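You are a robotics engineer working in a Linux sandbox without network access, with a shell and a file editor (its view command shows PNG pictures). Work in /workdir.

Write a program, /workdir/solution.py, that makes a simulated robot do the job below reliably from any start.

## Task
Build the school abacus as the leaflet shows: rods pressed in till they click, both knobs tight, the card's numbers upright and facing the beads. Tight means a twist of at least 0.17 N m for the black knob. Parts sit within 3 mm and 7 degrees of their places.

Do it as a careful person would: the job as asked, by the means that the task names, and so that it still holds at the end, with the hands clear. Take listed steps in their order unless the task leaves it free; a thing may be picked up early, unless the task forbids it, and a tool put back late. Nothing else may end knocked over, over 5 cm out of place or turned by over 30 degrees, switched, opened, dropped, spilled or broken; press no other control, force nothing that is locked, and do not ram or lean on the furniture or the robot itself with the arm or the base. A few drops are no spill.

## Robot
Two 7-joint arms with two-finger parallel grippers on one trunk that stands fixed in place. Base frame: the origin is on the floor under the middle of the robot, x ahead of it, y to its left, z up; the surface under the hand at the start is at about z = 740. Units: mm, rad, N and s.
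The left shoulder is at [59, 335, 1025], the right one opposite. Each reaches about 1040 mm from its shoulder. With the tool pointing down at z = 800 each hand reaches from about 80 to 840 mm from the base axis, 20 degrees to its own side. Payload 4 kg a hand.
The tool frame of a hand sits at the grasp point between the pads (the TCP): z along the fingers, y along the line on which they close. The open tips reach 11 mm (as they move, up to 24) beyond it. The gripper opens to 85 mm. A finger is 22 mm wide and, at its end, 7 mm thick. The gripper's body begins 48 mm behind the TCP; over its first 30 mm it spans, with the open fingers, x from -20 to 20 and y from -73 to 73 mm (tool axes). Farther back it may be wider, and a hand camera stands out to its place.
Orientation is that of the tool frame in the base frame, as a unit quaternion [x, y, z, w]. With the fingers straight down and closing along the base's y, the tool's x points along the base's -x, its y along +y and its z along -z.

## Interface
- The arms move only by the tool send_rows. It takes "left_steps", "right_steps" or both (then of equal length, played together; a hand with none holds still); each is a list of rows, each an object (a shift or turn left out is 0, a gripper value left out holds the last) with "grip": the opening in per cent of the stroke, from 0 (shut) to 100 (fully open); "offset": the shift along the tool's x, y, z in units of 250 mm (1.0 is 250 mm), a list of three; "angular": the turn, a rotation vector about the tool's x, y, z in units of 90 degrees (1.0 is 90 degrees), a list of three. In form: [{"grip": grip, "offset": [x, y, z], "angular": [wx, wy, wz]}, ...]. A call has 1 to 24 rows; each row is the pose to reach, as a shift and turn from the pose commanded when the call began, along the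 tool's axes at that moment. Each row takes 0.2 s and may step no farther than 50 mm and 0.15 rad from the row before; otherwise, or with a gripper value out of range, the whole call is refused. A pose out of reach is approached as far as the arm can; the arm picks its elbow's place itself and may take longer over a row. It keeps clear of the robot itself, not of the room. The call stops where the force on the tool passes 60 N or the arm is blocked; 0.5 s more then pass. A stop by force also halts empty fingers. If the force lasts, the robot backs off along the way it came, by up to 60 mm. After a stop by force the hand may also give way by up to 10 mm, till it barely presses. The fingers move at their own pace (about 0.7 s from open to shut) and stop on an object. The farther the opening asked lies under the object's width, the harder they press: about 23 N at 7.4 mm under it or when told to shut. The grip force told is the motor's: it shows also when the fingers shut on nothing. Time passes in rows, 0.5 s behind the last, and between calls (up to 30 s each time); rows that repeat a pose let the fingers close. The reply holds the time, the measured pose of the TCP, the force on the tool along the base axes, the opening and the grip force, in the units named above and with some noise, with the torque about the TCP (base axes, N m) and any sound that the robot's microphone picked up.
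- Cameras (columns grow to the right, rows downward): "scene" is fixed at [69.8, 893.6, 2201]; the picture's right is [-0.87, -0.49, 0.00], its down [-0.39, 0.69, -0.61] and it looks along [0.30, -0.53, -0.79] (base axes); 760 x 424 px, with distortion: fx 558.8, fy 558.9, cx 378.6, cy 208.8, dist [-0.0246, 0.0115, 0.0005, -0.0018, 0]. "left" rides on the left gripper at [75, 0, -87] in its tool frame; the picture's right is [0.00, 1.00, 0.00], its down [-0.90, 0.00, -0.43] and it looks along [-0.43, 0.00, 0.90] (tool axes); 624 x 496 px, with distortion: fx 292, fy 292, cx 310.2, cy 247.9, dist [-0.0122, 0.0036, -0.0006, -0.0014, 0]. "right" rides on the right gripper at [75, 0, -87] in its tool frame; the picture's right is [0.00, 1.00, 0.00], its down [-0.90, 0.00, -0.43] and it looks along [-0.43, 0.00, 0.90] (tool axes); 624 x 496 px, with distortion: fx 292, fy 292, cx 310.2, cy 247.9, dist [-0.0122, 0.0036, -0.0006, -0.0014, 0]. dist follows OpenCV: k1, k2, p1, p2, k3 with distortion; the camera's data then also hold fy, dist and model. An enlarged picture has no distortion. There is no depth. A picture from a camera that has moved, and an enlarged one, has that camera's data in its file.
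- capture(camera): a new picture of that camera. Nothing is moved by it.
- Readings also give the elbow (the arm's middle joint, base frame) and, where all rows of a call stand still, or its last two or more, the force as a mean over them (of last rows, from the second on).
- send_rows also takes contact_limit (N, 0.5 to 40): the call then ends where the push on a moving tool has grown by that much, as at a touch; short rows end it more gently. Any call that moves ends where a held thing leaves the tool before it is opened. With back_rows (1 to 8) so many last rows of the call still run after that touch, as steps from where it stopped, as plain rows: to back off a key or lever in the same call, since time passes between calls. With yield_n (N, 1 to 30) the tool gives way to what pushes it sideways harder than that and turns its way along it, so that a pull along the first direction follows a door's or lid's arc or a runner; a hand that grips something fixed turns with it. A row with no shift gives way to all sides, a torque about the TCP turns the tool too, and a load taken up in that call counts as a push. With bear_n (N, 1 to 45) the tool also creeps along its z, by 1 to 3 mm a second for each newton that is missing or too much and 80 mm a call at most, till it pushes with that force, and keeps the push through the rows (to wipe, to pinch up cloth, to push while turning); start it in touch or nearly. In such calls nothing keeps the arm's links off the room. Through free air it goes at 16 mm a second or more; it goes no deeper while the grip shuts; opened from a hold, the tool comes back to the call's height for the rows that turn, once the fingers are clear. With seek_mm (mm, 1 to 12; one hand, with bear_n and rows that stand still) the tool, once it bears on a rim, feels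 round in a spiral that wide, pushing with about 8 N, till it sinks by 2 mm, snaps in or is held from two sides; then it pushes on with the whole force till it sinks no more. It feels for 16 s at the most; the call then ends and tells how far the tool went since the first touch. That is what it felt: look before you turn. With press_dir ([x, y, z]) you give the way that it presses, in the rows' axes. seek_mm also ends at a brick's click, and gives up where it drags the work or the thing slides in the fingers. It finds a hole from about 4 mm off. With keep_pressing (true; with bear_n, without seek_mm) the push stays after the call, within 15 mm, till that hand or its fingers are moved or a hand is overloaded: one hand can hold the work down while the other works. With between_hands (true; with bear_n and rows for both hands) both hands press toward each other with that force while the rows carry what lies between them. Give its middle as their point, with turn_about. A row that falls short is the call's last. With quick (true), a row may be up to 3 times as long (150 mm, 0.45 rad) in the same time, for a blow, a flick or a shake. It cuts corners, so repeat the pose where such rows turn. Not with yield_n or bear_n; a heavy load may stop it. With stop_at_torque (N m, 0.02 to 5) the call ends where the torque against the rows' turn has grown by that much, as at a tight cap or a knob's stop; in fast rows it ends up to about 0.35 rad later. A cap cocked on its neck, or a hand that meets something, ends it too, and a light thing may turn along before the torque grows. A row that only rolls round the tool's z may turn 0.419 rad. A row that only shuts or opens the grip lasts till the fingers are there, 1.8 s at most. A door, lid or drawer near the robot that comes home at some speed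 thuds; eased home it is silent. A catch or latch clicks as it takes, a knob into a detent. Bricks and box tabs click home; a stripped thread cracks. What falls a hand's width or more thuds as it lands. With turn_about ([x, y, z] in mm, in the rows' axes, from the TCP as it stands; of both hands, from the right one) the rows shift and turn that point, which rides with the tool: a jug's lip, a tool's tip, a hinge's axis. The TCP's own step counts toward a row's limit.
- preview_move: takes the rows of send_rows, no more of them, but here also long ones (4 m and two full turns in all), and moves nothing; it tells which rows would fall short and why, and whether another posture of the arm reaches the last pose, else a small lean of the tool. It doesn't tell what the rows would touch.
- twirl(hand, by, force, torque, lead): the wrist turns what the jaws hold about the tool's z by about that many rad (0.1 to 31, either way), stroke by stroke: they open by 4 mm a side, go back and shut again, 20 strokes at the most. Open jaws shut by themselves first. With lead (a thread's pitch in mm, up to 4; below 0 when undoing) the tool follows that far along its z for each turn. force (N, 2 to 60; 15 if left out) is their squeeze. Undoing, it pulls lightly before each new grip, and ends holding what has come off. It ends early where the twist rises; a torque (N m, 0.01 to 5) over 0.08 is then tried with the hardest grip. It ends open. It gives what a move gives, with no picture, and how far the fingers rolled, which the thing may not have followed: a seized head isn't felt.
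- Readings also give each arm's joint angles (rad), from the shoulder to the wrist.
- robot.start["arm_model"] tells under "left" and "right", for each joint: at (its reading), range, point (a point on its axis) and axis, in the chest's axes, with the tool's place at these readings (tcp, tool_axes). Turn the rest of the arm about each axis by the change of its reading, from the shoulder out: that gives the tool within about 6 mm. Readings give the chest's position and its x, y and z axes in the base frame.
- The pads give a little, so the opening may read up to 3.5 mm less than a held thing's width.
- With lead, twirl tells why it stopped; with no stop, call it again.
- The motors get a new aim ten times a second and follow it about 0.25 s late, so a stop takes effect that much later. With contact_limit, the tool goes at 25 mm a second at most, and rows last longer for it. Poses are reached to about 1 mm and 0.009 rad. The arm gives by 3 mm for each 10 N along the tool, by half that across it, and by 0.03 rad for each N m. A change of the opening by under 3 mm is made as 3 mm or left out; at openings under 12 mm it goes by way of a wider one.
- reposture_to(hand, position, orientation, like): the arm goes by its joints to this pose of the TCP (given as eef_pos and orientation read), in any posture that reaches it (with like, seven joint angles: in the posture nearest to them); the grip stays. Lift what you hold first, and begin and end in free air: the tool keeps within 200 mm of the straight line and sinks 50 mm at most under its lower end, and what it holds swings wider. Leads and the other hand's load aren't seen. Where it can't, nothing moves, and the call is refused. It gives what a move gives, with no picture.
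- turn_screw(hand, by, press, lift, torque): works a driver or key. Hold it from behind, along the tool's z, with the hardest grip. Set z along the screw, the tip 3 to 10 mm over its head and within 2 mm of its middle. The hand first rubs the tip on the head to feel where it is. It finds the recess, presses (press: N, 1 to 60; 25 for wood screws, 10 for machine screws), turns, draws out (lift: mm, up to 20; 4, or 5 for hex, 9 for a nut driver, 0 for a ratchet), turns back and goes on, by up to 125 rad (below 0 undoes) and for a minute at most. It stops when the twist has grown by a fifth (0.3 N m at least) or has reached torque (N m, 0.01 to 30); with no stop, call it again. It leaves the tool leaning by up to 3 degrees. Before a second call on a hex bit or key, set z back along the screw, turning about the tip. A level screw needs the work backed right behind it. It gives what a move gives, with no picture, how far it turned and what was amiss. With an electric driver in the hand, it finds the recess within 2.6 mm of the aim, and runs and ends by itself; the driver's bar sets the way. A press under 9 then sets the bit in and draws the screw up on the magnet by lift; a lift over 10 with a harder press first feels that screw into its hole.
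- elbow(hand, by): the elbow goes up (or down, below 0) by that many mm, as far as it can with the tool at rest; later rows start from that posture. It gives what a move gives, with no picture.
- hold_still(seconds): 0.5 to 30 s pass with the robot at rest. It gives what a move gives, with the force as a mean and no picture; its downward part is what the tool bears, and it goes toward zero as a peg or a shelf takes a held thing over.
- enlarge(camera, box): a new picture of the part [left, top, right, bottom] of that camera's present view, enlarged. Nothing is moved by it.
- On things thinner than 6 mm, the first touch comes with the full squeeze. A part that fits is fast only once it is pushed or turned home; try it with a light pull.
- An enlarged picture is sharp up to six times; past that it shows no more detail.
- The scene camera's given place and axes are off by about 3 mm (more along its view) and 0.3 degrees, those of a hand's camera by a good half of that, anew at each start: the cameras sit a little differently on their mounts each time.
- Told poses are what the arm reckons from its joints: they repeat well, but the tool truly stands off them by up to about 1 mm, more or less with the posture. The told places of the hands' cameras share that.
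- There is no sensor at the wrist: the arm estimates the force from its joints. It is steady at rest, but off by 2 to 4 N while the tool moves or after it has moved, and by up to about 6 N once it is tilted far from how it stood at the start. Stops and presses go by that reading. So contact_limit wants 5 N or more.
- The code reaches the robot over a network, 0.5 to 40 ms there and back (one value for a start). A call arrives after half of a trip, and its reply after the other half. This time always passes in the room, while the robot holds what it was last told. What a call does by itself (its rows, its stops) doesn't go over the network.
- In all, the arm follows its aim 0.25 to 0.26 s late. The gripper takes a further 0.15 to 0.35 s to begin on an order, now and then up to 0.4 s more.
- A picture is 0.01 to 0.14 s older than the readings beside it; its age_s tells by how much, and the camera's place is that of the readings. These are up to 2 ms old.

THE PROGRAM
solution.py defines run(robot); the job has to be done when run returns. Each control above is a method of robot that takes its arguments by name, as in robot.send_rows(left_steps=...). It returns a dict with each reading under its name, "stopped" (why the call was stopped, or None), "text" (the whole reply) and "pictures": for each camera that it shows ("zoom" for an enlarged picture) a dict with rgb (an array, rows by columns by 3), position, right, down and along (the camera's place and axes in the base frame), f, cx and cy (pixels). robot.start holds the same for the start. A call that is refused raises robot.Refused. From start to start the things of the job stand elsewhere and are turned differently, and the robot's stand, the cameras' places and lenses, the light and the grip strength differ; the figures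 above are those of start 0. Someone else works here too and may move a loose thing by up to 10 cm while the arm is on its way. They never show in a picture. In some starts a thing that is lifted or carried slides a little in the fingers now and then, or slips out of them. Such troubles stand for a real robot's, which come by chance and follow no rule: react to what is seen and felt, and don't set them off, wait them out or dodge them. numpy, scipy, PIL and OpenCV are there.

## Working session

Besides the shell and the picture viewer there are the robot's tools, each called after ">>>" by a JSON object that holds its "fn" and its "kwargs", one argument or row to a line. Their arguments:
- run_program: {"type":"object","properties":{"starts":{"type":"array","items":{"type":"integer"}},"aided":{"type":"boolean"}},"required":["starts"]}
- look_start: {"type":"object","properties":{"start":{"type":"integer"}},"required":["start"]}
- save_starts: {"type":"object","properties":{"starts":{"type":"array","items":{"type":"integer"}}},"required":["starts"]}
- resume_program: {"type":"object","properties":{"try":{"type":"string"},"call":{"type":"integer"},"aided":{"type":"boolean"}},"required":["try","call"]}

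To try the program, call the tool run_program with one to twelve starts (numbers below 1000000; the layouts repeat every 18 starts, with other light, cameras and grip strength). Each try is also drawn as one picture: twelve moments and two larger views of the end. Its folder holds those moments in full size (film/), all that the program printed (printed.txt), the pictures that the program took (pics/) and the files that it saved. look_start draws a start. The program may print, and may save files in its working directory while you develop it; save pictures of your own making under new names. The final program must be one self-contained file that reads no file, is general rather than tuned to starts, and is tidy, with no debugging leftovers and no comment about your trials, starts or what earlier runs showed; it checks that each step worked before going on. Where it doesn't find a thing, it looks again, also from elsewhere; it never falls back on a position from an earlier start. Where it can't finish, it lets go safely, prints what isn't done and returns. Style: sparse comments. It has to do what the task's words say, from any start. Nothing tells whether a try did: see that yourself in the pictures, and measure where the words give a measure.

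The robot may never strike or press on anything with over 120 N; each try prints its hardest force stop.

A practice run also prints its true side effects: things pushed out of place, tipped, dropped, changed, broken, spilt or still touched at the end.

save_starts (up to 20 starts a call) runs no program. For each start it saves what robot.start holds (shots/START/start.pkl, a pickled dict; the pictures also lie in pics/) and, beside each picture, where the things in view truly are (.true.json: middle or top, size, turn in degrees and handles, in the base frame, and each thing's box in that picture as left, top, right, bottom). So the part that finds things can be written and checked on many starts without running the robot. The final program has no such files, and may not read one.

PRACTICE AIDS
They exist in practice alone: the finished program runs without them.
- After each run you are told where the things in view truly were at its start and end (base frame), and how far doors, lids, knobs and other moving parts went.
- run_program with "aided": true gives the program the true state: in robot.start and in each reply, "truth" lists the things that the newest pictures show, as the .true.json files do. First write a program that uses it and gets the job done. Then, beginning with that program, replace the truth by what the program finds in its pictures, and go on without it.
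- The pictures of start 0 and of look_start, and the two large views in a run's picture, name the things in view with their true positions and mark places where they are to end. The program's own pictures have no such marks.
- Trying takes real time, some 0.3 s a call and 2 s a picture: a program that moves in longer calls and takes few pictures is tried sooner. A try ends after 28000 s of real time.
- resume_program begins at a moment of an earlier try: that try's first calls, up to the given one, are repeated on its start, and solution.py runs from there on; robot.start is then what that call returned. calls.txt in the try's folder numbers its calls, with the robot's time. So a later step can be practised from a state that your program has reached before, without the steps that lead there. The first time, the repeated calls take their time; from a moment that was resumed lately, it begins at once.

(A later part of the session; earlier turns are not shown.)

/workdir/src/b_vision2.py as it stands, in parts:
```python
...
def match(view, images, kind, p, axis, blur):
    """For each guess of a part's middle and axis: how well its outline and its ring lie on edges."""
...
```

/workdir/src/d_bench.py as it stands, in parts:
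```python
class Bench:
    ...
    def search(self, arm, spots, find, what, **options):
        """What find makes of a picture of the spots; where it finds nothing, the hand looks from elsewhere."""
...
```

>>> {"fn": "run_program", "kwargs": {
  "starts": [18,19,21,23],
  "aided": true
}}

```text
start 18: the program ran to its end; ended at 337 s after 152 calls; force stops 0; side effects: none; picture: runs/016_start18/film.png
truly, at the start (base frame, mm): red bead middle [553.0, 244.0, 759.0], turned -9.0 degrees; red bead middle [713.0, 293.0, 751.0], turned 56.0 degrees; red bead middle [411.0, 65.0, 753.0], turned -75.0 degrees; yellow bead middle [488.0, 336.0, 747.0], turned 134.0 degrees; yellow bead middle [656.0, 266.0, 759.0], turned 162.0 degrees; green bead middle [731.0, 212.0, 747.0], turned 38.0 degrees; green bead middle [401.0, 220.0, 747.0], turned 69.0 degrees; green bead middle [476.0, 234.0, 759.0], turned 78.0 degrees; green bead middle [648.0, 48.0, 759.0], turned 95.0 degrees; blue bead middle [398.0, 305.0, 747.0], turned -116.0 degrees; blue bead middle [631.0, 127.0, 759.0], turned 88.0 degrees; top rail middle [460.0, -60.0, 765.0], turned -90.0 degrees; number card middle [643.0, -330.0, 814.0], turned -90.0 degrees; steel rod middle [467.0, -261.0, 798.0], turned -90.0 degrees; steel rod middle [467.0, -307.0, 798.0], turned -90.0 degrees; steel rod middle [467.0, -354.0, 798.0], turned -90.0 degrees
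truly, at the end (base frame, mm): red bead middle [552.0, 12.0, 781.0], turned -13.0 degrees; red bead middle [713.0, 293.0, 751.0], turned 56.0 degrees; red bead middle [411.0, 65.0, 752.0], turned -75.0 degrees; yellow bead middle [488.0, 336.0, 747.0], turned 134.0 degrees; yellow bead middle [644.0, -39.0, 759.0], turned 143.0 degrees; green bead middle [731.0, 212.0, 747.0], turned 38.0 degrees; green bead middle [401.0, 220.0, 747.0], turned 69.0 degrees; green bead middle [476.0, 234.0, 759.0], turned 78.0 degrees; green bead middle [648.0, 48.0, 759.0], turned 95.0 degrees; blue bead middle [398.0, 305.0, 747.0], turned -116.0 degrees; blue bead middle [631.0, 127.0, 759.0], turned 88.0 degrees; top rail middle [460.0, -60.0, 765.0], turned -90.0 degrees; number card middle [645.0, -330.0, 814.0], turned -90.0 degrees; steel rod middle [552.0, 12.0, 806.0], turned -89.0 degrees; steel rod middle [552.0, -36.0, 806.0], turned -90.0 degrees; steel rod middle [552.0, -84.0, 806.0], turned -90.0 degrees
threading red bead 2: there is no room to take the part
threading red bead 2: there is no room to take the part
threading red bead 2: there is no room to take the part
threading red bead 2: there is no room to take the part
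threading red bead 2: there is no room to take the part
threading red bead 2: there is no room to take the part
Not done: threading red bead 2; threading red bead 3; threading yellow bead 1; threading yellow bead 2; threading green bead 1; threading green bead 2; threading green bead 3; threading green bead 4; threading blue bead 1; threading blue bead 2; fitting the top rail; tightening the right knob; tightening the left knob; standing the card in its slot
real 835 sim 336.6 calls 152

start 19: the program ran to its end; ended at 1134 s after 431 calls; force stops 0; side effects: none; picture: runs/016_start19/film.png
truly, at the start (base frame, mm): red bead middle [548.0, 156.0, 759.0], turned -8.0 degrees; red bead middle [781.0, 230.0, 747.0], turned -179.0 degrees; red bead middle [485.0, 365.0, 747.0], turned -101.0 degrees; yellow bead middle [599.0, 346.0, 747.0], turned 136.0 degrees; yellow bead middle [496.0, 175.0, 759.0], turned 156.0 degrees; green bead middle [731.0, 313.0, 759.0], turned -148.0 degrees; green bead middle [492.0, 292.0, 759.0], turned -46.0 degrees; green bead middle [650.0, 366.0, 747.0], turned -119.0 degrees; green bead middle [721.0, 63.0, 759.0], turned 87.0 degrees; blue bead middle [720.0, -68.0, 759.0], turned -62.0 degrees; blue bead middle [690.0, 154.0, 759.0], turned -23.0 degrees; top rail middle [510.0, -60.0, 765.0], turned -90.0 degrees; number card middle [693.0, -330.0, 814.0], turned -90.0 degrees; steel rod middle [516.0, -261.0, 798.0], turned -90.0 degrees; steel rod middle [516.0, -307.0, 798.0], turned -90.0 degrees; steel rod middle [516.0, -354.0, 798.0], turned -90.0 degrees
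truly, at the end (base frame, mm): red bead middle [601.0, 12.0, 781.0], turned -38.0 degrees; red bead middle [601.0, 11.0, 795.0], turned -119.0 degrees; red bead middle [601.0, 12.0, 809.0], turned -112.0 degrees; yellow bead middle [600.0, -36.0, 795.0], turned 143.0 degrees; yellow bead middle [601.0, -36.0, 781.0], turned 164.0 degrees; green bead middle [601.0, -84.0, 809.0], turned -156.0 degrees; green bead middle [601.0, -84.0, 781.0], turned -44.0 degrees; green bead middle [600.0, -84.0, 795.0], turned -126.0 degrees; green bead middle [601.0, -85.0, 823.0], turned 92.0 degrees; blue bead middle [601.0, -132.0, 795.0], turned 9.0 degrees; blue bead middle [601.0, -132.0, 781.0], turned -82.0 degrees; top rail middle [601.0, -61.0, 850.0], turned -90.0 degrees; number card middle [642.0, -61.0, 822.0], turned -90.0 degrees; steel rod middle [601.0, 12.0, 806.0], turned -90.0 degrees; steel rod middle [601.0, -36.0, 806.0], turned -90.0 degrees; steel rod middle [601.0, -84.0, 806.0], turned -90.0 degrees
threading red bead 1: the part has been moved
real 4004 sim 1133.8 calls 431

start 21: the program crashed; ended at 364 s after 172 calls; force stops 0; side effects: none; picture: runs/016_start21/film.png
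truly, at the start (base frame, mm): red bead middle [710.0, 96.0, 759.0], turned -39.0 degrees; red bead middle [799.0, 235.0, 747.0], turned -123.0 degrees; red bead middle [461.0, 163.0, 753.0], turned 77.0 degrees; yellow bead middle [631.0, 155.0, 759.0], turned -88.0 degrees; yellow bead middle [640.0, 294.0, 759.0], turned -170.0 degrees; green bead middle [770.0, 298.0, 747.0], turned -101.0 degrees; green bead middle [678.0, 246.0, 759.0], turned 87.0 degrees; green bead middle [524.0, 290.0, 759.0], turned 143.0 degrees; green bead middle [477.0, 394.0, 747.0], turned 162.0 degrees; blue bead middle [601.0, 384.0, 747.0], turned 59.0 degrees; blue bead middle [694.0, 302.0, 759.0], turned 17.0 degrees; top rail middle [510.0, -10.0, 765.0], turned -90.0 degrees; number card middle [693.0, -280.0, 814.0], turned -90.0 degrees; steel rod middle [517.0, -211.0, 798.0], turned -90.0 degrees; steel rod middle [517.0, -257.0, 798.0], turned -90.0 degrees; steel rod middle [517.0, -304.0, 798.0], turned -90.0 degrees
truly, at the end (base frame, mm): red bead middle [602.0, 62.0, 781.0], turned -41.0 degrees; red bead middle [602.0, 63.0, 795.0], turned 158.0 degrees; red bead middle [602.0, 62.0, 809.0], turned 112.0 degrees; yellow bead middle [631.0, 155.0, 759.0], turned -88.0 degrees; yellow bead middle [640.0, 294.0, 759.0], turned -170.0 degrees; green bead middle [770.0, 298.0, 747.0], turned -101.0 degrees; green bead middle [678.0, 246.0, 759.0], turned 87.0 degrees; green bead middle [524.0, 290.0, 759.0], turned 143.0 degrees; green bead middle [477.0, 394.0, 747.0], turned 162.0 degrees; blue bead middle [601.0, 384.0, 747.0], turned 59.0 degrees; blue bead middle [694.0, 302.0, 759.0], turned 17.0 degrees; top rail middle [510.0, -10.0, 765.0], turned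 -90.0 degrees; number card middle [695.0, -280.0, 814.0], turned -90.0 degrees; steel rod middle [602.0, 62.0, 806.0], turned -90.0 degrees; steel rod middle [602.0, 14.0, 806.0], turned -90.0 degrees; steel rod middle [602.0, -34.0, 806.0], turned -92.0 degrees
threading yellow bead 1: the arm was stopped on its way
threading yellow bead 1: the arm was stopped on its way
threading yellow bead 1: the arm was stopped on its way
threading yellow bead 1: the arm was stopped on its way
threading yellow bead 1: the arm was stopped on its way
threading yellow bead 1: the arm was stopped on its way
Not done: threading yellow bead 1; threading yellow bead 2; threading green bead 1; threading green bead 2; threading green bead 3; threading green bead 4; threading blue bead 1; threading blue bead 2; fitting the top rail; tightening the right knob; tightening the left knob; standing the card in its slot
real 913 sim 364.0 calls 172
Traceback (most recent call last):
  File "solution.py", line 1419, in run
    try: _run(_Robot(robot))
         ~~~~^^^^^^^^^^^^^^^
  File "solution.py", line 1333, in run
    job.park(arm)
    ~~~~~~~~^^^^^
  File "solution.py", line 711, in park
    self.route(arm, Pose(arm.shoulder + vec(320, arm.sign * 190, 25), -arm.sign * 60 * DEG, 0.0))
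    ~~~~~~~~~~^^^^^^^^^^^^^^^^^^^^^^^^^^^^^^^^^^^^^^^^^^^^^^^^^^^^^^^^^^^^^^^^^^^^^^^^^^^^^^^^^^^
  File "solution.py", line 752, in route
    raise Trouble("the arm was stopped on its way")
<run_path>.Trouble: the arm was stopped on its way

start 23: the program ran to its end; ended at 281 s after 163 calls; force stops 0; side effects: none; picture: runs/016_start23/film.png
truly, at the start (base frame, mm): red bead middle [657.0, 223.0, 759.0], turned -155.0 degrees; red bead middle [709.0, 447.0, 753.0], turned -83.0 degrees; red bead middle [472.0, 327.0, 759.0], turned -169.0 degrees; yellow bead middle [566.0, 535.0, 753.0], turned 178.0 degrees; yellow bead middle [544.0, 320.0, 759.0], turned -5.0 degrees; green bead middle [698.0, 530.0, 752.0], turned -120.0 degrees; green bead middle [639.0, 502.0, 759.0], turned 107.0 degrees; green bead middle [398.0, 313.0, 747.0], turned 99.0 degrees; green bead middle [639.0, 351.0, 759.0], turned -26.0 degrees; blue bead middle [388.0, 202.0, 747.0], turned -61.0 degrees; blue bead middle [514.0, 532.0, 752.0], turned 107.0 degrees; top rail middle [460.0, 140.0, 765.0], turned -90.0 degrees; number card middle [643.0, -130.0, 814.0], turned -90.0 degrees; steel rod middle [466.0, -61.0, 798.0], turned -90.0 degrees; steel rod middle [466.0, -107.0, 798.0], turned -90.0 degrees; steel rod middle [466.0, -154.0, 798.0], turned -90.0 degrees
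truly, at the end (base frame, mm): red bead middle [657.0, 223.0, 759.0], turned -155.0 degrees; red bead middle [709.0, 447.0, 753.0], turned -80.0 degrees; red bead middle [472.0, 327.0, 759.0], turned -169.0 degrees; yellow bead middle [566.0, 535.0, 753.0], turned 178.0 degrees; yellow bead middle [544.0, 320.0, 759.0], turned -5.0 degrees; green bead middle [698.0, 530.0, 752.0], turned -120.0 degrees; green bead middle [639.0, 502.0, 759.0], turned 107.0 degrees; green bead middle [398.0, 313.0, 747.0], turned 99.0 degrees; green bead middle [639.0, 351.0, 759.0], turned -26.0 degrees; blue bead middle [388.0, 202.0, 747.0], turned -61.0 degrees; blue bead middle [514.0, 532.0, 752.0], turned 107.0 degrees; top rail middle [460.0, 140.0, 765.0], turned -90.0 degrees; number card middle [645.0, -130.0, 814.0], turned -90.0 degrees; steel rod middle [552.0, 207.0, 809.0], turned -75.0 degrees; steel rod middle [551.0, 159.0, 811.0], turned -111.0 degrees; steel rod middle [552.0, 111.0, 813.0], turned -75.0 degrees
standing the green column's rod: the arm was stopped on its way
standing the blue column's rod: the part has slipped
standing the blue column's rod: the grip missed
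standing the blue column's rod: the grip missed
standing the blue column's rod: the grip missed
standing the blue column's rod: the grip missed
standing the blue column's rod: the grip missed
Not done: standing the blue column's rod; pressing in the blue column's rod; pressing in the green column's rod; pressing in the yellow column's rod; pressing in the red column's rod; threading red bead 1; threading red bead 2; threading red bead 3; threading yellow bead 1; threading yellow bead 2; threading green bead 1; threading green bead 2; threading green bead 3; threading green bead 4; threading blue bead 1; threading blue bead 2; fitting the top rail; tightening the right knob; tightening the left knob; standing the card in its slot
real 912 sim 281.0 calls 163
```

```bash
cd /workdir; cut -c1-230 runs/016_start19/trace.txt | grep -v "carry\|  take\| grip = 0\| grip = 36" | head -150
```

```text
   0     0  attempt finding the kit .
   2     4     ! send_rows right joints allow a turn about the tool's z of: [4.712, -2.618]
   3     7     ! send_rows left joints allow a turn about the tool's z of: [1.396, -5.411]
   5     9     ! send_rows left joints allow a turn about the tool's z of: [1.745, -5.061]
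   7    12     ! send_rows left joints allow a turn about the tool's z of: [3.316, -3.665]
   9    16     ! send_rows left joints allow a turn about the tool's z of: [4.363, -2.618]
  10    16   calibrate = left [ 3.7 -0.7 -1. ] [601.72 -60.31 774.07] -0.08
  10    16   survey -160 200
  11    20      ! send_rows left joints allow a turn about the tool's z of: [4.014, -2.094]
  12    20   survey 60 200
  13    22      ! send_rows left joints allow a turn about the tool's z of: [4.014, -3.491]
  15    27     ! send_rows left joints allow a turn about the tool's z of: [1.396, -5.76]
  16    30     ! send_rows right joints allow a turn about the tool's z of: [5.585, -1.745]
  18    32     ! send_rows right joints allow a turn about the tool's z of: [4.887, -1.745]
  20    36     ! send_rows right joints allow a turn about the tool's z of: [4.014, -4.014]
  22    38     ! send_rows right joints allow a turn about the tool's z of: [2.618, -4.712]
  23    38   calibrate = right [-0.1 -0.1  1.8] [602.19 -60.84 774.04] 0.07
  23    38   survey -160 -200
  24    41      ! send_rows right joints allow a turn about the tool's z of: [2.793, -3.665]
  25    41   survey 60 -200
  26    44      ! send_rows right joints allow a turn about the tool's z of: [3.84, -4.014]
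  27    44   set_up = red(-51.9 216.7 -20.0) red(-115.4 422.8 -20.0) yellow(-3.4 404.5 -20.0) yellow(-103.9 236.8 -20.0) green(134.5 376.2 -20.0) green(123.8 122.2 -20.0) green(-107.6 354.8 -20.0) green(46.6 422.4 -20.0) blue(94.1
  27    44  attempt standing the red column's rod . red
  28    48     ! send_rows right joints allow a turn about the tool's z of: [4.363, -4.363]
  29    48   find_holder pic29 -> K(-87.6 -269.4 4.0) 0.07 
  30    52     ! send_rows right joints allow a turn about the tool's z of: [5.411, -2.618]
  31    54      ! send_rows right joints allow a turn about the tool's z of: [5.411, -2.618]
  32    56      ! send_rows right joints allow a turn about the tool's z of: [5.411, -2.618]
  33    57      ! send_rows right joints allow a turn about the tool's z of: [5.411, -2.618]
  34    61      ! send_rows right joints allow a turn about the tool's z of: [4.363, -2.443]
  34    61   feel_in r 860.04 13 .
  35    61      ! send_rows right joints allow a turn about the tool's z of: [4.363, -2.443]
  36    67      ! send_rows right joints allow a turn about the tool's z of: [4.363, -2.443]
  36    67    lower = (0.5 72.3 72.8) z846.8 (asked 844.0) F[-1.2 -0.8  5.4] gap6.1
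  36    67   feel_in = (0.5 72.3 72.8)
  37    68     ! send_rows right joints allow a turn about the tool's z of: [4.363, -2.443]
  37    68   grip = 24 -> 24.0 sq0 at (0.4 72.1 72.9) F[-0.5 -0.3  0.5]
  38    69     ! send_rows right joints allow a turn about the tool's z of: [4.363, -2.443]
  38    69  attempt standing the yellow column's rod . yellow
  39    73     ! send_rows right joints allow a turn about the tool's z of: [3.665, -3.665]
  40    73   orient = right pic40 [602.14 -60.85 774.04] 0.07
  41    76     ! send_rows right joints allow a turn about the tool's z of: [5.585, -2.443]
  42    78      ! send_rows right joints allow a turn about the tool's z of: [5.585, -2.443]
  43    80      ! send_rows right joints allow a turn about the tool's z of: [5.585, -2.443]
  44    81      ! send_rows right joints allow a turn about the tool's z of: [5.585, -2.443]
  45    84      ! send_rows right joints allow a turn about the tool's z of: [4.538, -2.443]
  45    84   feel_in r 860.04 13 .
  46    85      ! send_rows right joints allow a turn about the tool's z of: [4.538, -2.443]
  47    90      ! send_rows right joints allow a turn about the tool's z of: [4.538, -2.443]
  47    90    lower = (0.4 24.1 72.9) z846.9 (asked 844.0) F[-1.2 -0.8  3.6] gap6.1
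  47    90   feel_in = (0.4 24.1 72.9)
  48    92     ! send_rows right joints allow a turn about the tool's z of: [4.538, -2.443]
  48    92   grip = 24 -> 24.0 sq0 at (0.1 23.9 69.9) F[ 0.1 -1.1 -0.4]
  49    92     ! send_rows right joints allow a turn about the tool's z of: [4.538, -2.443]
  49    92  attempt standing the green column's rod . green
  50    96     ! send_rows right joints allow a turn about the tool's z of: [3.665, -3.665]
  51    96   orient = right pic51 [602.2  -60.71 774.04] 0.07
  52    99     ! send_rows right joints allow a turn about the tool's z of: [5.585, -2.443]
  53   101      ! send_rows right joints allow a turn about the tool's z of: [5.585, -2.443]
  54   103      ! send_rows right joints allow a turn about the tool's z of: [5.585, -2.443]
  55   104      ! send_rows right joints allow a turn about the tool's z of: [5.585, -2.443]
  56   108      ! send_rows right joints allow a turn about the tool's z of: [4.712, -2.443]
  56   108   feel_in r 860.04 13 .
  57   108      ! send_rows right joints allow a turn about the tool's z of: [4.712, -2.443]
  58   114      ! send_rows right joints allow a turn about the tool's z of: [4.712, -2.443] | stopped in row 24 (right hand): the force on the tool changed by as much as was asked; the commanded pose now lies on the row's line, a
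  59   115      ! send_rows right joints allow a turn about the tool's z of: [4.712, -2.443]
  59   115    lower = (0.7 -24.1 72.5) z846.5 (asked 844.0) F[-2.5 -1.5  6.9] gap6.1
  59   115   feel_in = (0.7 -24.1 72.5)
  60   117     ! send_rows right joints allow a turn about the tool's z of: [4.712, -2.443]
  60   117   grip = 24 -> 24.0 sq0 at (0.6 -24.2 72.6) F[-1.4 -1.2  2. ]
  61   117     ! send_rows right joints allow a turn about the tool's z of: [4.712, -2.443]
  61   117  attempt standing the blue column's rod . blue
  62   121     ! send_rows right joints allow a turn about the tool's z of: [3.665, -3.665]
  63   121   orient = right pic63 [602.18 -60.73 774.04] 0.07
  64   125     ! send_rows right joints allow a turn about the tool's z of: [5.76, -2.269]
  65   128      ! send_rows right joints allow a turn about the tool's z of: [5.76, -2.269]
  66   129      ! send_rows right joints allow a turn about the tool's z of: [5.76, -2.269]
  67   131      ! send_rows right joints allow a turn about the tool's z of: [5.76, -2.269]
  68   135      ! send_rows right joints allow a turn about the tool's z of: [4.887, -2.443]
  68   135   feel_in r 860.04 13 .
  69   135      ! send_rows right joints allow a turn about the tool's z of: [4.887, -2.443]
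  70   141      ! send_rows right joints allow a turn about the tool's z of: [4.887, -2.443] | stopped in row 24 (right hand): the force on the tool changed by as much as was asked; the commanded pose now lies on the row's line, a
  71   142      ! send_rows right joints allow a turn about the tool's z of: [4.887, -2.443]
  71   142    lower = (0.2 -71.4 73.5) z847.5 (asked 844.0) F[-1.5 -0.8  6.4] gap6.1
  71   142   feel_in = (0.2 -71.4 73.5)
  72   144     ! send_rows right joints allow a turn about the tool's z of: [4.887, -2.443]
  72   144   grip = 24 -> 24.0 sq0 at (0.2 -71.5 73.5) F[-0.8 -0.5  1.4]
  73   145     ! send_rows right joints allow a turn about the tool's z of: [4.887, -2.443]
  73   145  attempt pressing in the blue column's rod . blue
  74   148     ! send_rows right joints allow a turn about the tool's z of: [5.061, -2.269]
  75   148   orient = right pic75 [602.28 -60.78 774.04] 0.09
  76   150     ! send_rows right joints allow a turn about the tool's z of: [4.189, -3.142]
  77   153     ! send_rows right joints allow a turn about the tool's z of: [4.189, -3.142] | heard: snap | stopped in row 10 (right hand): the force on the tool changed by as much as was asked; the commanded pose now lies on the 
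  78   154     ! send_rows right joints allow a turn about the tool's z of: [4.189, -3.142]
  78   154  attempt pressing in the green column's rod . green
  79   155     ! send_rows right joints allow a turn about the tool's z of: [4.014, -2.967]
  80   158     ! send_rows right joints allow a turn about the tool's z of: [4.014, -2.967] | heard: snap | stopped in row 9 (right hand): the force on the tool changed by as much as was asked; the commanded pose now lies on the r
  81   158     ! send_rows right joints allow a turn about the tool's z of: [4.014, -2.967]
  81   158  attempt pressing in the yellow column's rod . yellow
  82   160     ! send_rows right joints allow a turn about the tool's z of: [4.014, -2.967]
  83   163     ! send_rows right joints allow a turn about the tool's z of: [4.014, -2.967] | heard: snap | stopped in row 10 (right hand): the force on the tool changed by as much as was asked; the commanded pose now lies on the 
  84   164     ! send_rows right joints allow a turn about the tool's z of: [4.014, -2.967]
  84   164  attempt pressing in the red column's rod . red
  85   166     ! send_rows right joints allow a turn about the tool's z of: [3.84, -2.967]
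  86   168     ! send_rows right joints allow a turn about the tool's z of: [3.84, -2.967] | heard: snap | stopped in row 10 (right hand): the force on the tool changed by as much as was asked; the commanded pose now lies on the r
  87   169     ! send_rows right joints allow a turn about the tool's z of: [3.84, -2.967]
  87   169  attempt threading red bead 1 . red 1
  88   177     ! send_rows right joints allow a turn about the tool's z of: [4.712, -1.571]
  89   179     ! send_rows left joints allow a turn about the tool's z of: [2.967, -5.585]
  91   182     ! send_rows left joints allow a turn about the tool's z of: [2.793, -5.236]
  92   182   fit_thing pic90 -> red(-117.4 425.0 -27.0) t0/0  err=[-0.1 -0.1  0.1] t0
  93   187     ! send_rows left joints allow a turn about the tool's z of: [3.316, -3.491]
  94   187   orient = left pic94 [602.09 -60.18 774.07] -0.05
  95   191     ! send_rows left joints allow a turn about the tool's z of: [2.094, -6.109]
  96   191   track pic96 -> red(-119.2 420.8 -27.0) t0/0 0.01 d=[-1.8 -4.1  0. ] err=[51.2 42.7  0.1] t0
  96   191   let_go
  97   196     ! send_rows left joints allow a turn about the tool's z of: [2.094, -5.934]
  99   197     ! send_rows left joints allow a turn about the tool's z of: [1.745, -5.934]
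 100   197   fit_thing pic98 -> None 
 101   202     ! send_rows left joints allow a turn about the tool's z of: [2.094, -5.76]
 103   203     ! send_rows left joints allow a turn about the tool's z of: [2.443, -5.411]
 104   203   fit_thing pic102 -> red(-54.2 215.9 -15.0) t0/0  err=[ 0.1 -0.3  0.1] t0
 105   209     ! send_rows left joints allow a turn about the tool's z of: [3.665, -4.014]
 106   209   track pic106 -> red(-54.4 216.1 -15.0) t0/0 0.49 d=[-0.2  0.3  0. ] err=[-0.2 -0.   0.1] t0
 107   211      ! send_rows left joints allow a turn about the tool's z of: [3.665, -4.014]
 108   212      ! send_rows left joints allow a turn about the tool's z of: [3.665, -4.014]
 109   214      ! send_rows left joints allow a turn about the tool's z of: [3.665, -4.014]
 110   216      ! send_rows left joints allow a turn about the tool's z of: [2.793, -4.014]
 111   216   track pic111 -> red(1.4 69.9 102.4) t4/120 0.28 d=[ 1.1 -1.9  3.1] err=[ 1.6 -2.2  3.5] t1
 111   216   feel_in l 876.37 14 .
 112   217      ! send_rows left joints allow a turn about the tool's z of: [2.793, -4.014]
 113   222      ! send_rows left joints allow a turn about the tool's z of: [2.793, -4.014]
 114   223      ! send_rows left joints allow a turn about the tool's z of: [2.793, -4.014]
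 114   223    lower = (-0.3 72.3 85.2) z859.3 (asked 859.4) F[ 0.7 -1.5  0.6] gap25.6
 114   223   feel_in = (-0.3 72.3 85.2)
 115   226     ! send_rows left joints allow a turn about the tool's z of: [2.967, -4.189]
 115   226   lower = (0.0 72.7 34.0) z808.1 (asked 808.1) F[ 0.7 -0.8  0.2] gap25.6
 116   226   track pic116 -> red(2.3 68.9 20.9) t27/120 0.12 d=[ 2.2 -3.8  4.2] err=[ 2.4 -4.3  5. ] t1
 117   228     ! send_rows left joints allow a turn about the tool's z of: [2.967, -4.189]
 118   229     ! send_rows left joints allow a turn about the tool's z of: [2.793, -4.014]
 119   232     ! send_rows left joints allow a turn about the tool's z of: [4.014, -4.189]
 120   232   orient = left pic120 [601.59 -60.19 774.07] -0.05
 120   232   track pic120 -> red(-0.0 72.0 9.7) t0/0 0.07 d=[0.  0.  2.7] err=[-0.3 -1.2  2.7] t0
 120   232  attempt threading red bead 2 . red 2
 121   236     ! send_rows left joints allow a turn about the tool's z of: [2.967, -4.014]
 123   237     ! send_rows left joints allow a turn about the tool's z of: [2.793, -4.189]
 124   237   fit_thing pic122 -> red(179.1 290.0 -27.0) t0/0  err=[-0.  -0.4  0.1] t0
 125   246     ! send_rows left joints allow a turn about the tool's z of: [0.175, -6.283]
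 126   246   track pic126 -> red(179.5 290.0 -27.0) t0/0 0.51 d=[0.4 0.  0. ] err=[ 0.4 -0.3  0.1] t0
 127   248      ! send_rows left joints allow a turn about the tool's z of: [0.175, -6.283]
```

```bash
cd /workdir && cut -c1-330 runs/016_start23/trace.txt | head -75; cat tmp/f0.txt tmp/f1.txt | uniq | grep -v "^Not done" | grep -i "None\|UNRE\|Error" | cut -c1-400
```

```text
   0     0  attempt finding the kit .
   2     5     ! send_rows right joints allow a turn about the tool's z of: [4.712, -1.571]
   3    11     ! send_rows left joints allow a turn about the tool's z of: [4.887, -3.316]
   4    16     ! send_rows left joints allow a turn about the tool's z of: [1.745, -6.283]
   5    18     ! send_rows left joints allow a turn about the tool's z of: [1.92, -5.934]
   7    20     ! send_rows left joints allow a turn about the tool's z of: [1.92, -5.585]
   9    24     ! send_rows left joints allow a turn about the tool's z of: [3.491, -4.538]
  11    27     ! send_rows left joints allow a turn about the tool's z of: [4.887, -3.142]
  12    27   calibrate = left [ 2.2 -1.2  3. ] [551.6  139.87 774.79] 0.12
  12    27   survey -160 200
  13    30      ! send_rows left joints allow a turn about the tool's z of: [4.712, -4.712]
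  14    30   survey 60 200
  15    33      ! send_rows left joints allow a turn about the tool's z of: [2.967, -4.014]
  17    37     ! send_rows left joints allow a turn about the tool's z of: [1.396, -5.76]
  18    41     ! send_rows right joints allow a turn about the tool's z of: [5.061, -1.745]
  20    44     ! send_rows right joints allow a turn about the tool's z of: [5.061, -1.745]
  22    48     ! send_rows right joints allow a turn about the tool's z of: [3.316, -3.491]
  24    50     ! send_rows right joints allow a turn about the tool's z of: [2.618, -4.363]
  25    50   calibrate = right [-1.4 -0.7  0.1] [551.32 139.97 774.24] 0.17
  25    50   survey -160 -200
  26    53      ! send_rows right joints allow a turn about the tool's z of: [1.92, -4.363]
  27    53   survey 60 -200
  28    56      ! send_rows right joints allow a turn about the tool's z of: [3.316, -4.189]
  29    56   set_up = red(108.4 81.8 -19.5) red(-79.6 186.0 -19.5) yellow(-5.6 179.9 -19.5) yellow(12.6 391.9 -19.5) green(88.6 361.8 -19.5) green(90.5 209.8 -19.5) green(-153.6 174.0 -19.5) blue(-163.7 64.0 -19.5) blue(-39.4 387.9 -19.5) red(156.5 305.8 -19.5) green(146.6 385.8 -19.5) knob(50.0 -336.0 -20.0) knob(-172.0 -252.0 
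  29    56  attempt standing the red column's rod . red
  30    60     ! send_rows right joints allow a turn about the tool's z of: [4.712, -1.571]
  31    64     ! send_rows left joints allow a turn about the tool's z of: [3.84, -3.84]
  32    64   find_holder pic32 -> K(-87.3 -269.6 4.0) 0.12 
  33    67     ! send_rows left joints allow a turn about the tool's z of: [2.793, -4.538]
  33    67   take G[l c0.0 (-86.6 -199.6 64.0) y-90 l0 hold[0. 0. 8.] gap24] 6 . 34
  34    69      ! send_rows left joints allow a turn about the tool's z of: [2.967, -4.538]
  35    70      ! send_rows left joints allow a turn about the tool's z of: [2.967, -4.538]
  35    70    grip = 0 -> 6.0 sq28 at (-86.1 -199.9 63.8) F[-2.1 -0.1  2.3]
  36    72      ! send_rows left joints allow a turn about the tool's z of: [2.793, -4.538]
  36    72   carry (-0.0 72.0 98.0) y-90 l0
  37    75      ! send_rows left joints allow a turn about the tool's z of: [2.618, -5.236]
  37    75   feel_in l 860.79 13 .
  38    76      ! send_rows left joints allow a turn about the tool's z of: [2.618, -5.236]
  39    81      ! send_rows left joints allow a turn about the tool's z of: [2.618, -5.236] | stopped in row 24 (left hand): the force on the tool changed by as much as was asked; the commanded pose now lies on the row's line, as far along as the tool got
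  40    82      ! send_rows left joints allow a turn about the tool's z of: [2.618, -5.236]
  40    82    lower = (1.2 71.5 72.9) z847.7 (asked 844.8) F[-1.  -1.3  7.9] gap6.0
  40    82   feel_in = (1.2 71.5 72.9)
  41    84     ! send_rows left joints allow a turn about the tool's z of: [2.618, -5.236]
  41    84   grip = 24 -> 24.0 sq0 at (1.2 71.5 73.0) F[ 0.1 -1.7  2.2]
  42    85     ! send_rows left joints allow a turn about the tool's z of: [2.618, -5.236]
  42    85  attempt standing the yellow column's rod . yellow
  43    88     ! send_rows left joints allow a turn about the tool's z of: [2.443, -5.411]
  44    88   orient = left pic44 [552.36 139.91 774.79] 0.17
  45    91     ! send_rows left joints allow a turn about the tool's z of: [2.793, -4.363]
  45    91   take G[l c0.0 (-87.5 -246.3 64.0) y-90 l0 hold[0. 0. 8.] gap24] 6 . 34
  46    93      ! send_rows left joints allow a turn about the tool's z of: [2.793, -4.363]
  47    94      ! send_rows left joints allow a turn about the tool's z of: [2.793, -4.363]
  47    94    grip = 0 -> 6.0 sq28 at (-87.7 -246.0 64.0) F[-1.6 -0.8  1.4]
  48    95      ! send_rows left joints allow a turn about the tool's z of: [2.793, -4.363]
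  48    95   carry (-0.0 24.0 98.0) y-90 l0
  49    99      ! send_rows left joints allow a turn about the tool's z of: [2.618, -5.061]
  49    99   feel_in l 860.79 13 .
  50   100      ! send_rows left joints allow a turn about the tool's z of: [2.618, -5.061]
  51   105      ! send_rows left joints allow a turn about the tool's z of: [2.618, -5.061] | stopped in row 24 (left hand): the force on the tool changed by as much as was asked; the commanded pose now lies on the row's line, as far along as the tool got
  52   106      ! send_rows left joints allow a turn about the tool's z of: [2.618, -5.061]
  52   106    lower = (-0.1 24.1 72.6) z847.4 (asked 844.8) F[-1.  -0.3  6.4] gap6.0
  52   106   feel_in = (-0.1 24.1 72.6)
  53   108     ! send_rows left joints allow a turn about the tool's z of: [2.618, -5.061]
  53   108   grip = 24 -> 24.0 sq0 at (-0.2 24.2 72.7) F[-0.6 -1.3  0.7]
  54   108     ! send_rows left joints allow a turn about the tool's z of: [2.618, -5.061]
  54   108  attempt standing the green column's rod . green
  55   110     ! send_rows left joints allow a turn about the tool's z of: [1.92, -5.411]
  56   110   orient = left pic56 [552.03 139.32 774.79] 0.07
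  57   114     ! send_rows left joints allow a turn about the tool's z of: [2.618, -4.189]
  57   114   take G[l c0.0 (-86.7 -292.5 64.0) y-90 l0 hold[0. 0. 8.] gap24] 6 . 34
  58   116      ! send_rows left joints allow a turn about the tool's z of: [2.618, -4.189]
  59   117      ! send_rows left joints allow a turn about the tool's z of: [2.618, -4.189]
  59   117    grip = 0 -> 6.0 sq29 at (-87.0 -292.2 64.9) F[-0.7 -1.8  2. ]
  60   118      ! send_rows left joints allow a turn about the tool's z of: [2.618, -4.189]
  60   118   carry (-0.0 -24.0 98.0) y-90 l0
10 [552.  90.] sim 247 cpu 72 calls 128 UNREACH[ 504.  247. 1016.  180.   -0.] l0 l0 r0 r0 l0 l0 l0 l0 [yellow [161 -19] tilt 90 None 0s] [yellow [161 -19] tilt 90 None 0s] [yellow [161 -19] tilt 90 None 0s] [yellow [161 -19] tilt 90 None 0s] [yellow [161 -19] tilt 90 None 1s] [yellow [161 -19] tilt 90 None 0s]
12 [602.  90.] sim 509 cpu 109 calls 273 l0 l10 r10 r0 l0 l0 l0 l0 l0 l0 l0 [green [-144  185] tilt 43 down 0 c2.6 2s] r40 r0 l20 l0 l0 l0 r0 [knob [ 125 -350] tilt 180 None 4s] [knob [ 125 -350] tilt 180 None 2s] [knob [ 125 -350] tilt 180 None 3s] [knob [ 125 -350] tilt 180 None 3s] [knob [ 125 -350] tilt 180 None 3s] [knob [ 125 -350] tilt 180 None 3s]
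14 [652.  90.] sim 531 cpu 123 calls 293 UNREACH[ 503.  241. 1042.  180.    0.] l0 l10 r10 r10 l0 l0 l20 l0 [yellow [-148    2] tilt 90 down 50 c7.3 1s] l0(3) l0 l0 l10 l20(3) [green [156  72] tilt 53 down 50 c6.8 6s] l20(3) l10 l0 l10(3) l0 r0 [knob [  36 -202] tilt 0 down -10 c1.7 7s] r-10 l0
5 [552. 140.] sim 546 cpu 87 calls 302 UNREACH[ 509.  275. 1016.  180.    0.] l0 l0 l0 r0 l0 l0 [red [156 307] tilt 58 down 50 c7.0 1s] l20(3) l0 l0 [yellow [ 14 395] tilt 90 down 50 c8.3 1s] l0(3) l0 l0 l0 l0 [green [146 390] tilt 45 down -35 c6.5 1s] l0(5) l0 l0 [blue [-38 392] tilt 40 down -28 c3.0 5s] l0 l0 l0 r0 l0
7 [602.  90.] sim 525 cpu 70 calls 282 UNREACH[503. 242. 998. 180.   0.] l0 l0 r10 r0 l0 l0 l20 l0 [yellow [ 62 393] tilt 90 down 50 c8.5 1s] l0(3) l0 l0 l0 l0 l20 l0 l10 l0 r0 [knob [  66 -186] tilt 0 down 20 c7.5 5s] l20(6) l0
9 [552. -60.] sim 557 cpu 161 calls 293 r0 r0 r0 r0 l0 l0 [red [ -4 393] tilt 90 down 50 c8.3 2s] l0(3) r0 l0 l0 l0 l0 l0(3) [green [-140  151] tilt 63 down -20 c4.3 2s] l40 l0 l0 l0 l0 [knob [  35 -194] tilt 0 down -10 c1.6 5s] r-10 r0 [knob [ 121 -285] tilt 0 None 7s] [knob [ 121 -285] tilt 0 None 4s] [knob [ 121 -285] tilt 0 None 4s] [knob [ 121 -285] tilt 0 None 6s] [knob [ 121 -285] tilt 0 No
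13 [552. -10.] sim 336 cpu 74 calls 182 r0 r0 r0 r0 l0 l0 l0 l0 l0 l0 l0 l0(3) [green [163  16] tilt 90 None 0s] [green [163  16] tilt 90 None 0s] [green [163  16] tilt 90 None 0s] [green [163  16] tilt 90 None 0s] [green [163  16] tilt 90 None 0s] [green [163  16] tilt 90 None 0s]
```

```bash
cd /workdir && cat > tr.py <<'E'
import sys,re
d=sys.argv[1]; a=int(sys.argv[2]) if len(sys.argv)>2 else 0; b=int(sys.argv[3]) if len(sys.argv)>3 else 99999
pat=sys.argv[4] if len(sys.argv)>4 else '.'
import glob
f=sorted(glob.glob(f'runs/*{d}*/trace.txt'))[-1]
for l in open(f):
    if not re.match(r'\s*\d+ ',l): continue
    n=int(l.split()[0])
    l=re.sub(r"(left|right) joints allow a turn about the tool's z of: \[.*?\]( \| )?",'',l.rstrip())
    l=re.sub(r"stopped in row \d+ \(\w+ hand\): the force on the tool changed by as much.*",'',l)
    if re.search(r'! send_rows\s*$',l) or not a<=n<=b or not re.search(pat,l): continue
    print(re.sub(r' +',' ',l)[:330])
E
python3 tr.py 016_start23 60 125 | head -60
```

```text
 60 118 carry (-0.0 -24.0 98.0) y-90 l0
 61 120 ! send_rows stopped in row 5 (left hand): the held thing left the tool; the commanded pose is now the measured one
 61 120 XX carry Trouble('the arm was stopped on its way')
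 61 120 let_go
 62 121 grip = 24 -> 24.0 sq0 at (-73.4 -251.7 165.3) F[-0.2 -1. 0.4]
 63 123 take G[l c0.0 (-86.7 -292.5 64.0) y-90 l0 hold[0. 0. 8.] gap24] 6 . 34
 65 126 grip = 0 -> 6.0 sq29 at (-87.1 -292.3 64.2) F[-1.4 -1.7 1.7]
 66 128 carry (-0.0 -24.0 98.0) y-90 l0
 67 131 feel_in l 860.79 13 .
 70 139 lower = (0.2 -23.8 73.2) z848.0 (asked 844.8) F[-1.8 -1.2 6.7] gap6.0
 70 139 feel_in = (0.2 -23.8 73.2)
 71 140 grip = 24 -> 24.0 sq0 at (0.1 -23.7 73.3) F[-0.8 -1.6 1.3]
 72 141 attempt standing the blue column's rod . blue
 75 149 orient = right pic75 [551.6 140.18 774.24] 0.16
 76 153 take G[r c0.0 (-86.8 -339.9 64.5) y90 l0 hold[0. 0. 8.] gap24] 6 . 34
 78 158 grip = 0 -> 6.0 sq28 at (-87.6 -340.6 64.4) F[-0.5 0.7 -0.1]
 79 159 carry (-0.0 -72.0 98.0) y90 l0
 80 163 ! send_rows heard: snap
 80 163 feel_in r 860.24 13 .
 82 165 lower = (0.2 -72.2 95.7) z869.9 (asked 844.2) F[-0.8 0.9 0.2] gap6.0
 86 171 lower = (0.1 -73.4 102.6) z876.8 (asked 853.9) F[-1.6 -0.8 0.9] gap6.0
 90 178 lower = (0.1 -71.2 102.9) z877.1 (asked 860.8) F[-0.1 0.9 -1.2] gap6.0
 94 183 lower = (0.7 -72.7 102.7) z876.9 (asked 861.1) F[-1.1 -1. -2. ] gap6.0
 98 188 lower = (-0.9 -72.0 103.2) z877.4 (asked 861.1) F[ 0.6 -0.2 -1.2] gap6.0
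 102 192 lower = (0.6 -71.5 102.9) z877.1 (asked 861.4) F[-0.8 0. -1.7] gap6.0
 106 197 lower = (-0.8 -71.6 103.0) z877.2 (asked 861.4) F[-1.2 -0.1 -1.7] gap6.0
 110 202 lower = (0.5 -74.2 103.3) z877.5 (asked 861.4) F[-0.4 0.7 -1.6] gap6.0
 114 206 lower = (-0.3 -73.4 103.1) z877.3 (asked 861.5) F[-0.2 -0.5 -2.8] gap6.0
 118 212 lower = (0.3 -70.1 103.1) z877.3 (asked 861.5) F[-0.7 -0.4 -1.9] gap6.0
 122 218 lower = (-0.8 -71.1 103.1) z877.3 (asked 861.5) F[-0.3 0.7 -1.9] gap6.0
```

```bash
cd /workdir && python3 tr.py 016_start21 150 172 | head -24; echo; python3 tr.py 016_start18 115 152 | head -30
```

```text
 151 309 track pic151 -> red(-21.5 -190.7 -15.0) t0/0 0.55 d=[-0.3 0.1 0. ] err=[ 0.1 -0.7 0.6] t0
 151 309 take G[r c0.1 (-21.1 -190.9 2.3) y-45 l0 hold[ 0. 0. 17.3] gap38] 28.00 . 25
 153 312 grip = 0 -> 25.5 sq27 at (-21.5 -191.0 2.6) F[ 0. -0.9 1.1]
 154 313 carry (0.0 72.0 115.3) y45 l0
 156 318 track pic156 -> red(1.4 72.9 100.2) t3/-135 0.27 d=[1.1 1.1 2. ] err=[1.4 1. 2.7] t0
 156 318 feel_in r 876.86 14 .
 159 325 lower = (0.6 71.8 85.1) z859.7 (asked 859.9) F[ 0.3 -0.2 1.7] gap25.5
 159 325 feel_in = (0.6 71.8 85.1)
 160 327 lower = (-0.0 71.7 54.6) z829.2 (asked 829.2) F[-0.3 -0.6 1.5] gap25.5
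 161 327 track pic161 -> red(3.6 75.4 43.4) t5/-135 0.21 d=[3.7 3.7 6.1] err=[4.7 3.4 7. ] t0
 162 328 grip = 36 -> 36.0 sq0 at (-0.0 71.8 54.6) F[-0.4 -0.5 1.7]
 165 332 orient = right pic165 [602.76 -10.7 774.56] -0.14
 165 332 track pic165 -> red(0.0 72.0 42.0) t0/0 0.09 d=[0. 0. 7.] err=[ 0.9 -0.7 7.5] t0
 165 332 attempt threading yellow bead 1 . yellow 1
 166 340 ! send_rows right hand out of reach, approached as far as the arm can: row 12 (row 12: joint 6, 7 at its end (1 is at the shoulder); short by 22.0 mm and 0.017 rad) | 
 166 340 let_go
 167 344 ! send_rows right hand out of reach, approached as far as the arm can: row 1 (row 1: joint 6, 7 at its end (1 is at the shoulder); short by 36.0 mm and 0.035 rad) | 
 167 344 let_go
 168 349 ! send_rows right hand out of reach, approached as far as the arm can: row 1 (row 1: joint 6, 7 at its end (1 is at the shoulder); short by 35.0 mm and 0.035 rad) | 
 168 349 let_go
 169 355 ! send_rows right hand out of reach, approached as far as the arm can: row 1 (row 1: joint 6, 7 at its end (1 is at the shoulder); short by 35.0 mm and 0.035 rad) | 
 169 355 let_go
 170 360 ! send_rows right hand out of reach, approached as far as the arm can: row 1 (row 1: joint 6, 7 at its end (1 is at the shoulder); short by 34.0 mm and 0.035 rad) | 
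 170 360 let_go

 118 235 fit_thing pic116 -> yellow(103.3 326.3 -15.0) t0/0 err=[-1.2 0.2 0.1] t0
 118 235 plan_relay = None
 118 235 plan_relay = P[c0.8 G[l c0.1 (103.3 326.3 2.3) y-0 l0 hold[ 0. 0. 17.3] gap38] above (87.1 20.8 24.6) y-15 l10 sink 20]
 120 241 track pic120 -> yellow(103.3 326.6 -15.0) t0/0 0.48 d=[0. 0.3 0. ] err=[-1.2 0.5 0.1] t0
 120 241 take G[l c0.1 (103.3 326.3 2.3) y-0 l0 hold[ 0. 0. 17.3] gap38] 28.00 . 25
 122 245 grip = 0 -> 25.5 sq36 at (103.0 326.5 2.0) F[-1. 1.1 0.2]
 123 246 carry (87.1 20.8 24.6) y-15 l10
 125 251 lower = (87.2 21.0 4.8) z778.9 (asked 778.7) F[-0.7 0.1 0.9] gap25.5
 126 252 grip = 42 -> 41.7 sq0 at (87.3 21.0 4.9) F[-0.7 0.1 1. ]
 131 268 fit_thing pic129 -> red(160.6 352.8 -22.3) t32/31 err=[-0.9 -0.4 0.8] t33
 131 268 plan_relay = None
 131 268 let_go
 135 283 fit_thing pic133 -> red(160.6 353.3 -21.9) t33/29 err=[-0.8 0.1 1.2] t33
 135 283 plan_relay = None
 135 283 let_go
 139 296 fit_thing pic137 -> red(160.5 353.0 -22.5) t34/29 err=[-1. -0.2 0.6] t33
 139 296 plan_relay = None
 139 296 let_go
 143 308 fit_thing pic141 -> red(160.3 353.0 -22.4) t33/29 err=[-1.2 -0.2 0.7] t33
 143 308 plan_relay = None
 143 308 let_go
 147 321 fit_thing pic145 -> red(160.5 353.0 -21.9) t34/30 err=[-1. -0.2 1.2] t33
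 147 321 plan_relay = None
 147 321 let_go
 151 332 fit_thing pic149 -> red(160.4 353.0 -21.9) t34/27 err=[-1.1 -0.2 1.2] t33
 151 332 plan_relay = None
 151 332 let_go
 151 332 XX attempt Trouble('threading red bead 2 did not come off')
```

View /workdir/runs/016_start23/film.png

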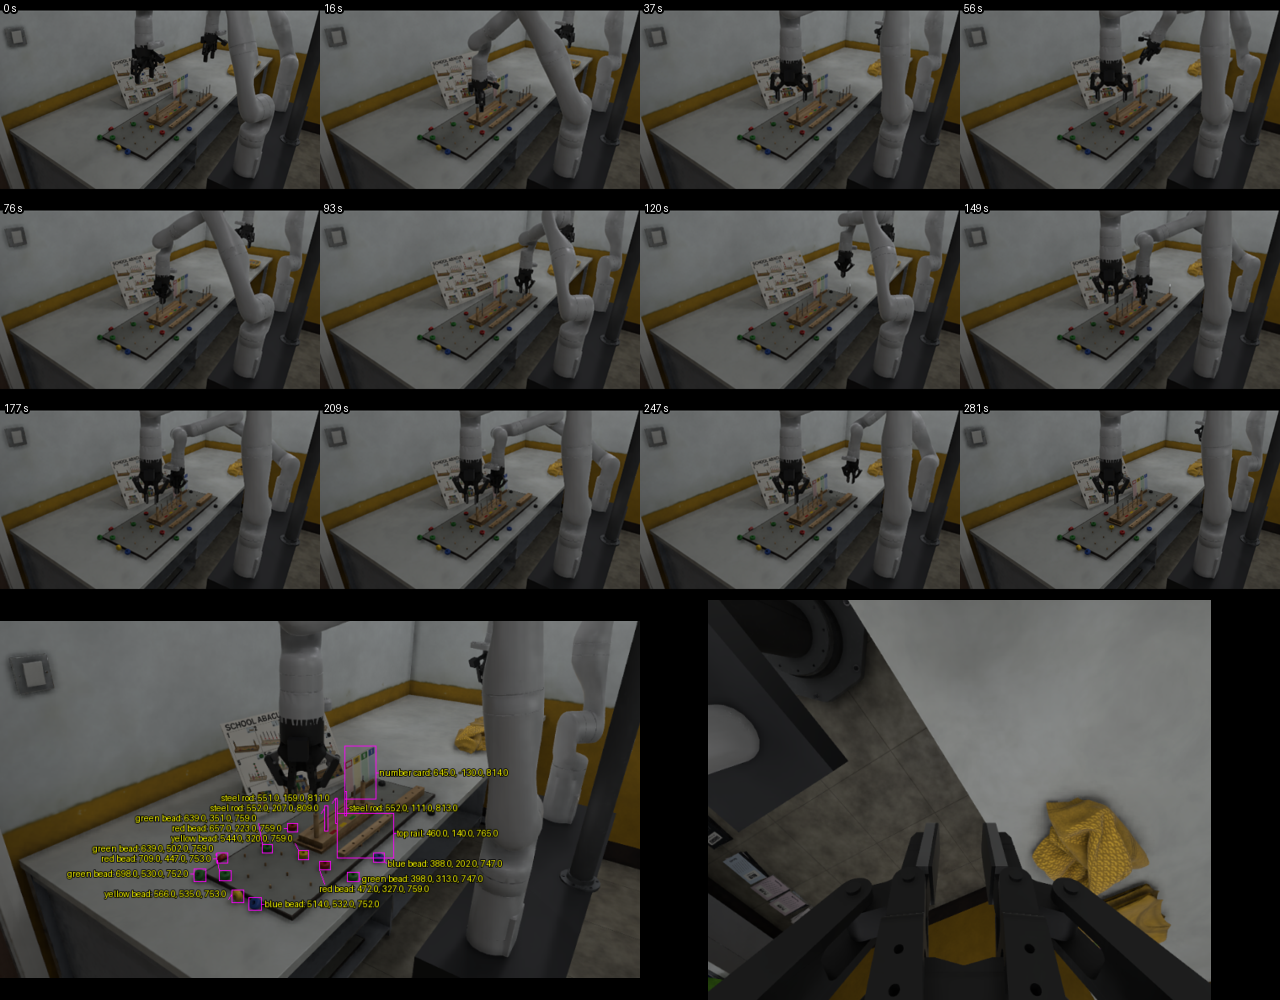

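```bash
cd /workdir && python3 tr.py 016_start19 280 500 "attempt|lower|twirl|fit_thing|find_|relay|XX|heard|take" | cut -c1-260 | tail -52; ls runs/016_start23/film
```

```text
 282 514 attempt threading blue bead 1 . blue 1
 286 521 fit_thing pic284 -> blue(87.3 213.7 -15.0) t0/0 err=[-0.1 -0.5 0.1] t0
 288 527 take G[l c1.3 (84.4 213.7 3.9) y-0 l10 hold[-0.3 -0. 19.1] gap38] 28.00 . 25
 296 542 lower = (-1.5 -69.2 86.6) z860.7 (asked 860.9) F[-0.8 0.2 1.1] gap25.6
 297 545 lower = (-1.9 -69.0 33.1) z807.2 (asked 807.6) F[-0.8 -0.8 0.4] gap25.6
 302 550 attempt threading blue bead 2 . blue 2
 307 561 fit_thing pic305 -> blue(118.3 -8.8 -15.0) t0/0 err=[ 0.6 -1.4 0. ] t0
 311 571 take G[r c1.4 (115.6 -9.4 3.9) y15 l10 hold[-0.3 -0. 19.1] gap38] 28.00 . 25
 319 586 lower = (-1.0 -75.0 86.7) z860.7 (asked 860.9) F[-0.7 -0.6 1.1] gap25.6
 320 589 lower = (-1.1 -74.8 41.7) z815.7 (asked 816.2) F[-0.2 -0.3 2. ] gap25.6
 325 594 attempt fitting the top rail .
 327 596 find_rail pic327 -> K(-91.7 0.4 -4.0) 0.05
 328 599 take G[r c0.0 (-91.7 0.4 8.0) y90 l0 hold[ 0. 0. 17.] gap40] 22 . 20
 336 612 lower = (0.2 -0.4 92.8) z866.8 (asked 864.0) F[-1.6 -0.2 5.4] gap22.1
 338 614 attempt tightening the right knob . -118.00
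 344 624 fit_thing pic340 -> knob(12.8 -341.2 -13.0) t0/0
 348 632 take G[r c0.0 (13.0 -341.5 4.2) y-45 l0 hold[ 0. 0. 17.2] gap35] 25.00 . 25
 356 645 lower = (-0.6 -123.3 117.2) z891.2 (asked 884.3) F[-0.2 -1.8 0.5] gap24.8
 360 649 lower = (-0.1 -118.2 112.9) z886.9 (asked 884.7) F[-3.6 -2.8 3.4] gap24.8
 361 712 ! twirl fingers rolled: 15.533 | strokes: 6
 363 787 ! twirl fingers rolled: 15.708 | strokes: 6
 365 838 ! twirl fingers rolled: 6.493 | strokes: 5 | stopped: the twist at the wrist rose to the torque asked for
 366 839 attempt tightening the left knob . 118.00
 372 847 fit_thing pic368 -> knob(55.9 -234.7 -13.0) t0/0
 372 847 plan_relay = P[c4.0 G[r c1.5 (49.8 -234.7 4.8) y0 l30 hold[-3.7 0. 18.4] gap35] above (-105.8 -8.4 28.4) y-15 l30 sink 20]
 374 857 take G[r c1.5 (49.8 -234.7 4.8) y0 l30 hold[-3.7 0. 18.4] gap35] 25.00 . 25
 379 867 lower = (-105.7 -8.6 8.1) z782.1 (asked 782.5) F[-0.6 -1. 1.1] gap24.3
 388 881 fit_thing pic384 -> knob(-100.1 -10.8 -13.0) t0/0
 392 889 take G[l c0.0 (-99.5 -9.9 4.2) y-150 l0 hold[ 0. 0. 17.2] gap35] 25.00 . 25
 401 905 lower = (-0.8 112.3 116.5) z890.6 (asked 884.3) F[-0.3 -0.3 0.5] gap24.8
 405 909 lower = (1.3 118.3 112.6) z886.7 (asked 884.1) F[2.3 0.8 3.4] gap24.8
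 406 973 ! twirl fingers rolled: 16.057 | strokes: 6
 408 1045 ! twirl fingers rolled: 15.708 | strokes: 6
 410 1093 ! twirl fingers rolled: 5.864 | strokes: 5 | stopped: the twist at the wrist rose to the torque asked for
 411 1094 attempt standing the card in its slot .
 416 1104 find_card pic416 -> K(96.3 -269.5 90.4) 0.06
 417 1109 take G[r c0.0 (93.8 -269.5 92.7) y90 l0 hold[ 0. 0. 12.] gap20] 3 . 20
 425 1124 lower = (35.4 0.1 100.7) z874.7 (asked 871.7) F[-1.1 -2. 5.4] gap2.9
 430 1130 find_card pic430 -> K(43.1 -0.1 99.0) 0.04
00_0s.png
01_16s.png
02_37s.png
03_56s.png
04_76s.png
05_93s.png
06_120s.png
07_149s.png
08_177s.png
09_209s.png
10_247s.png
11_281s.png
```

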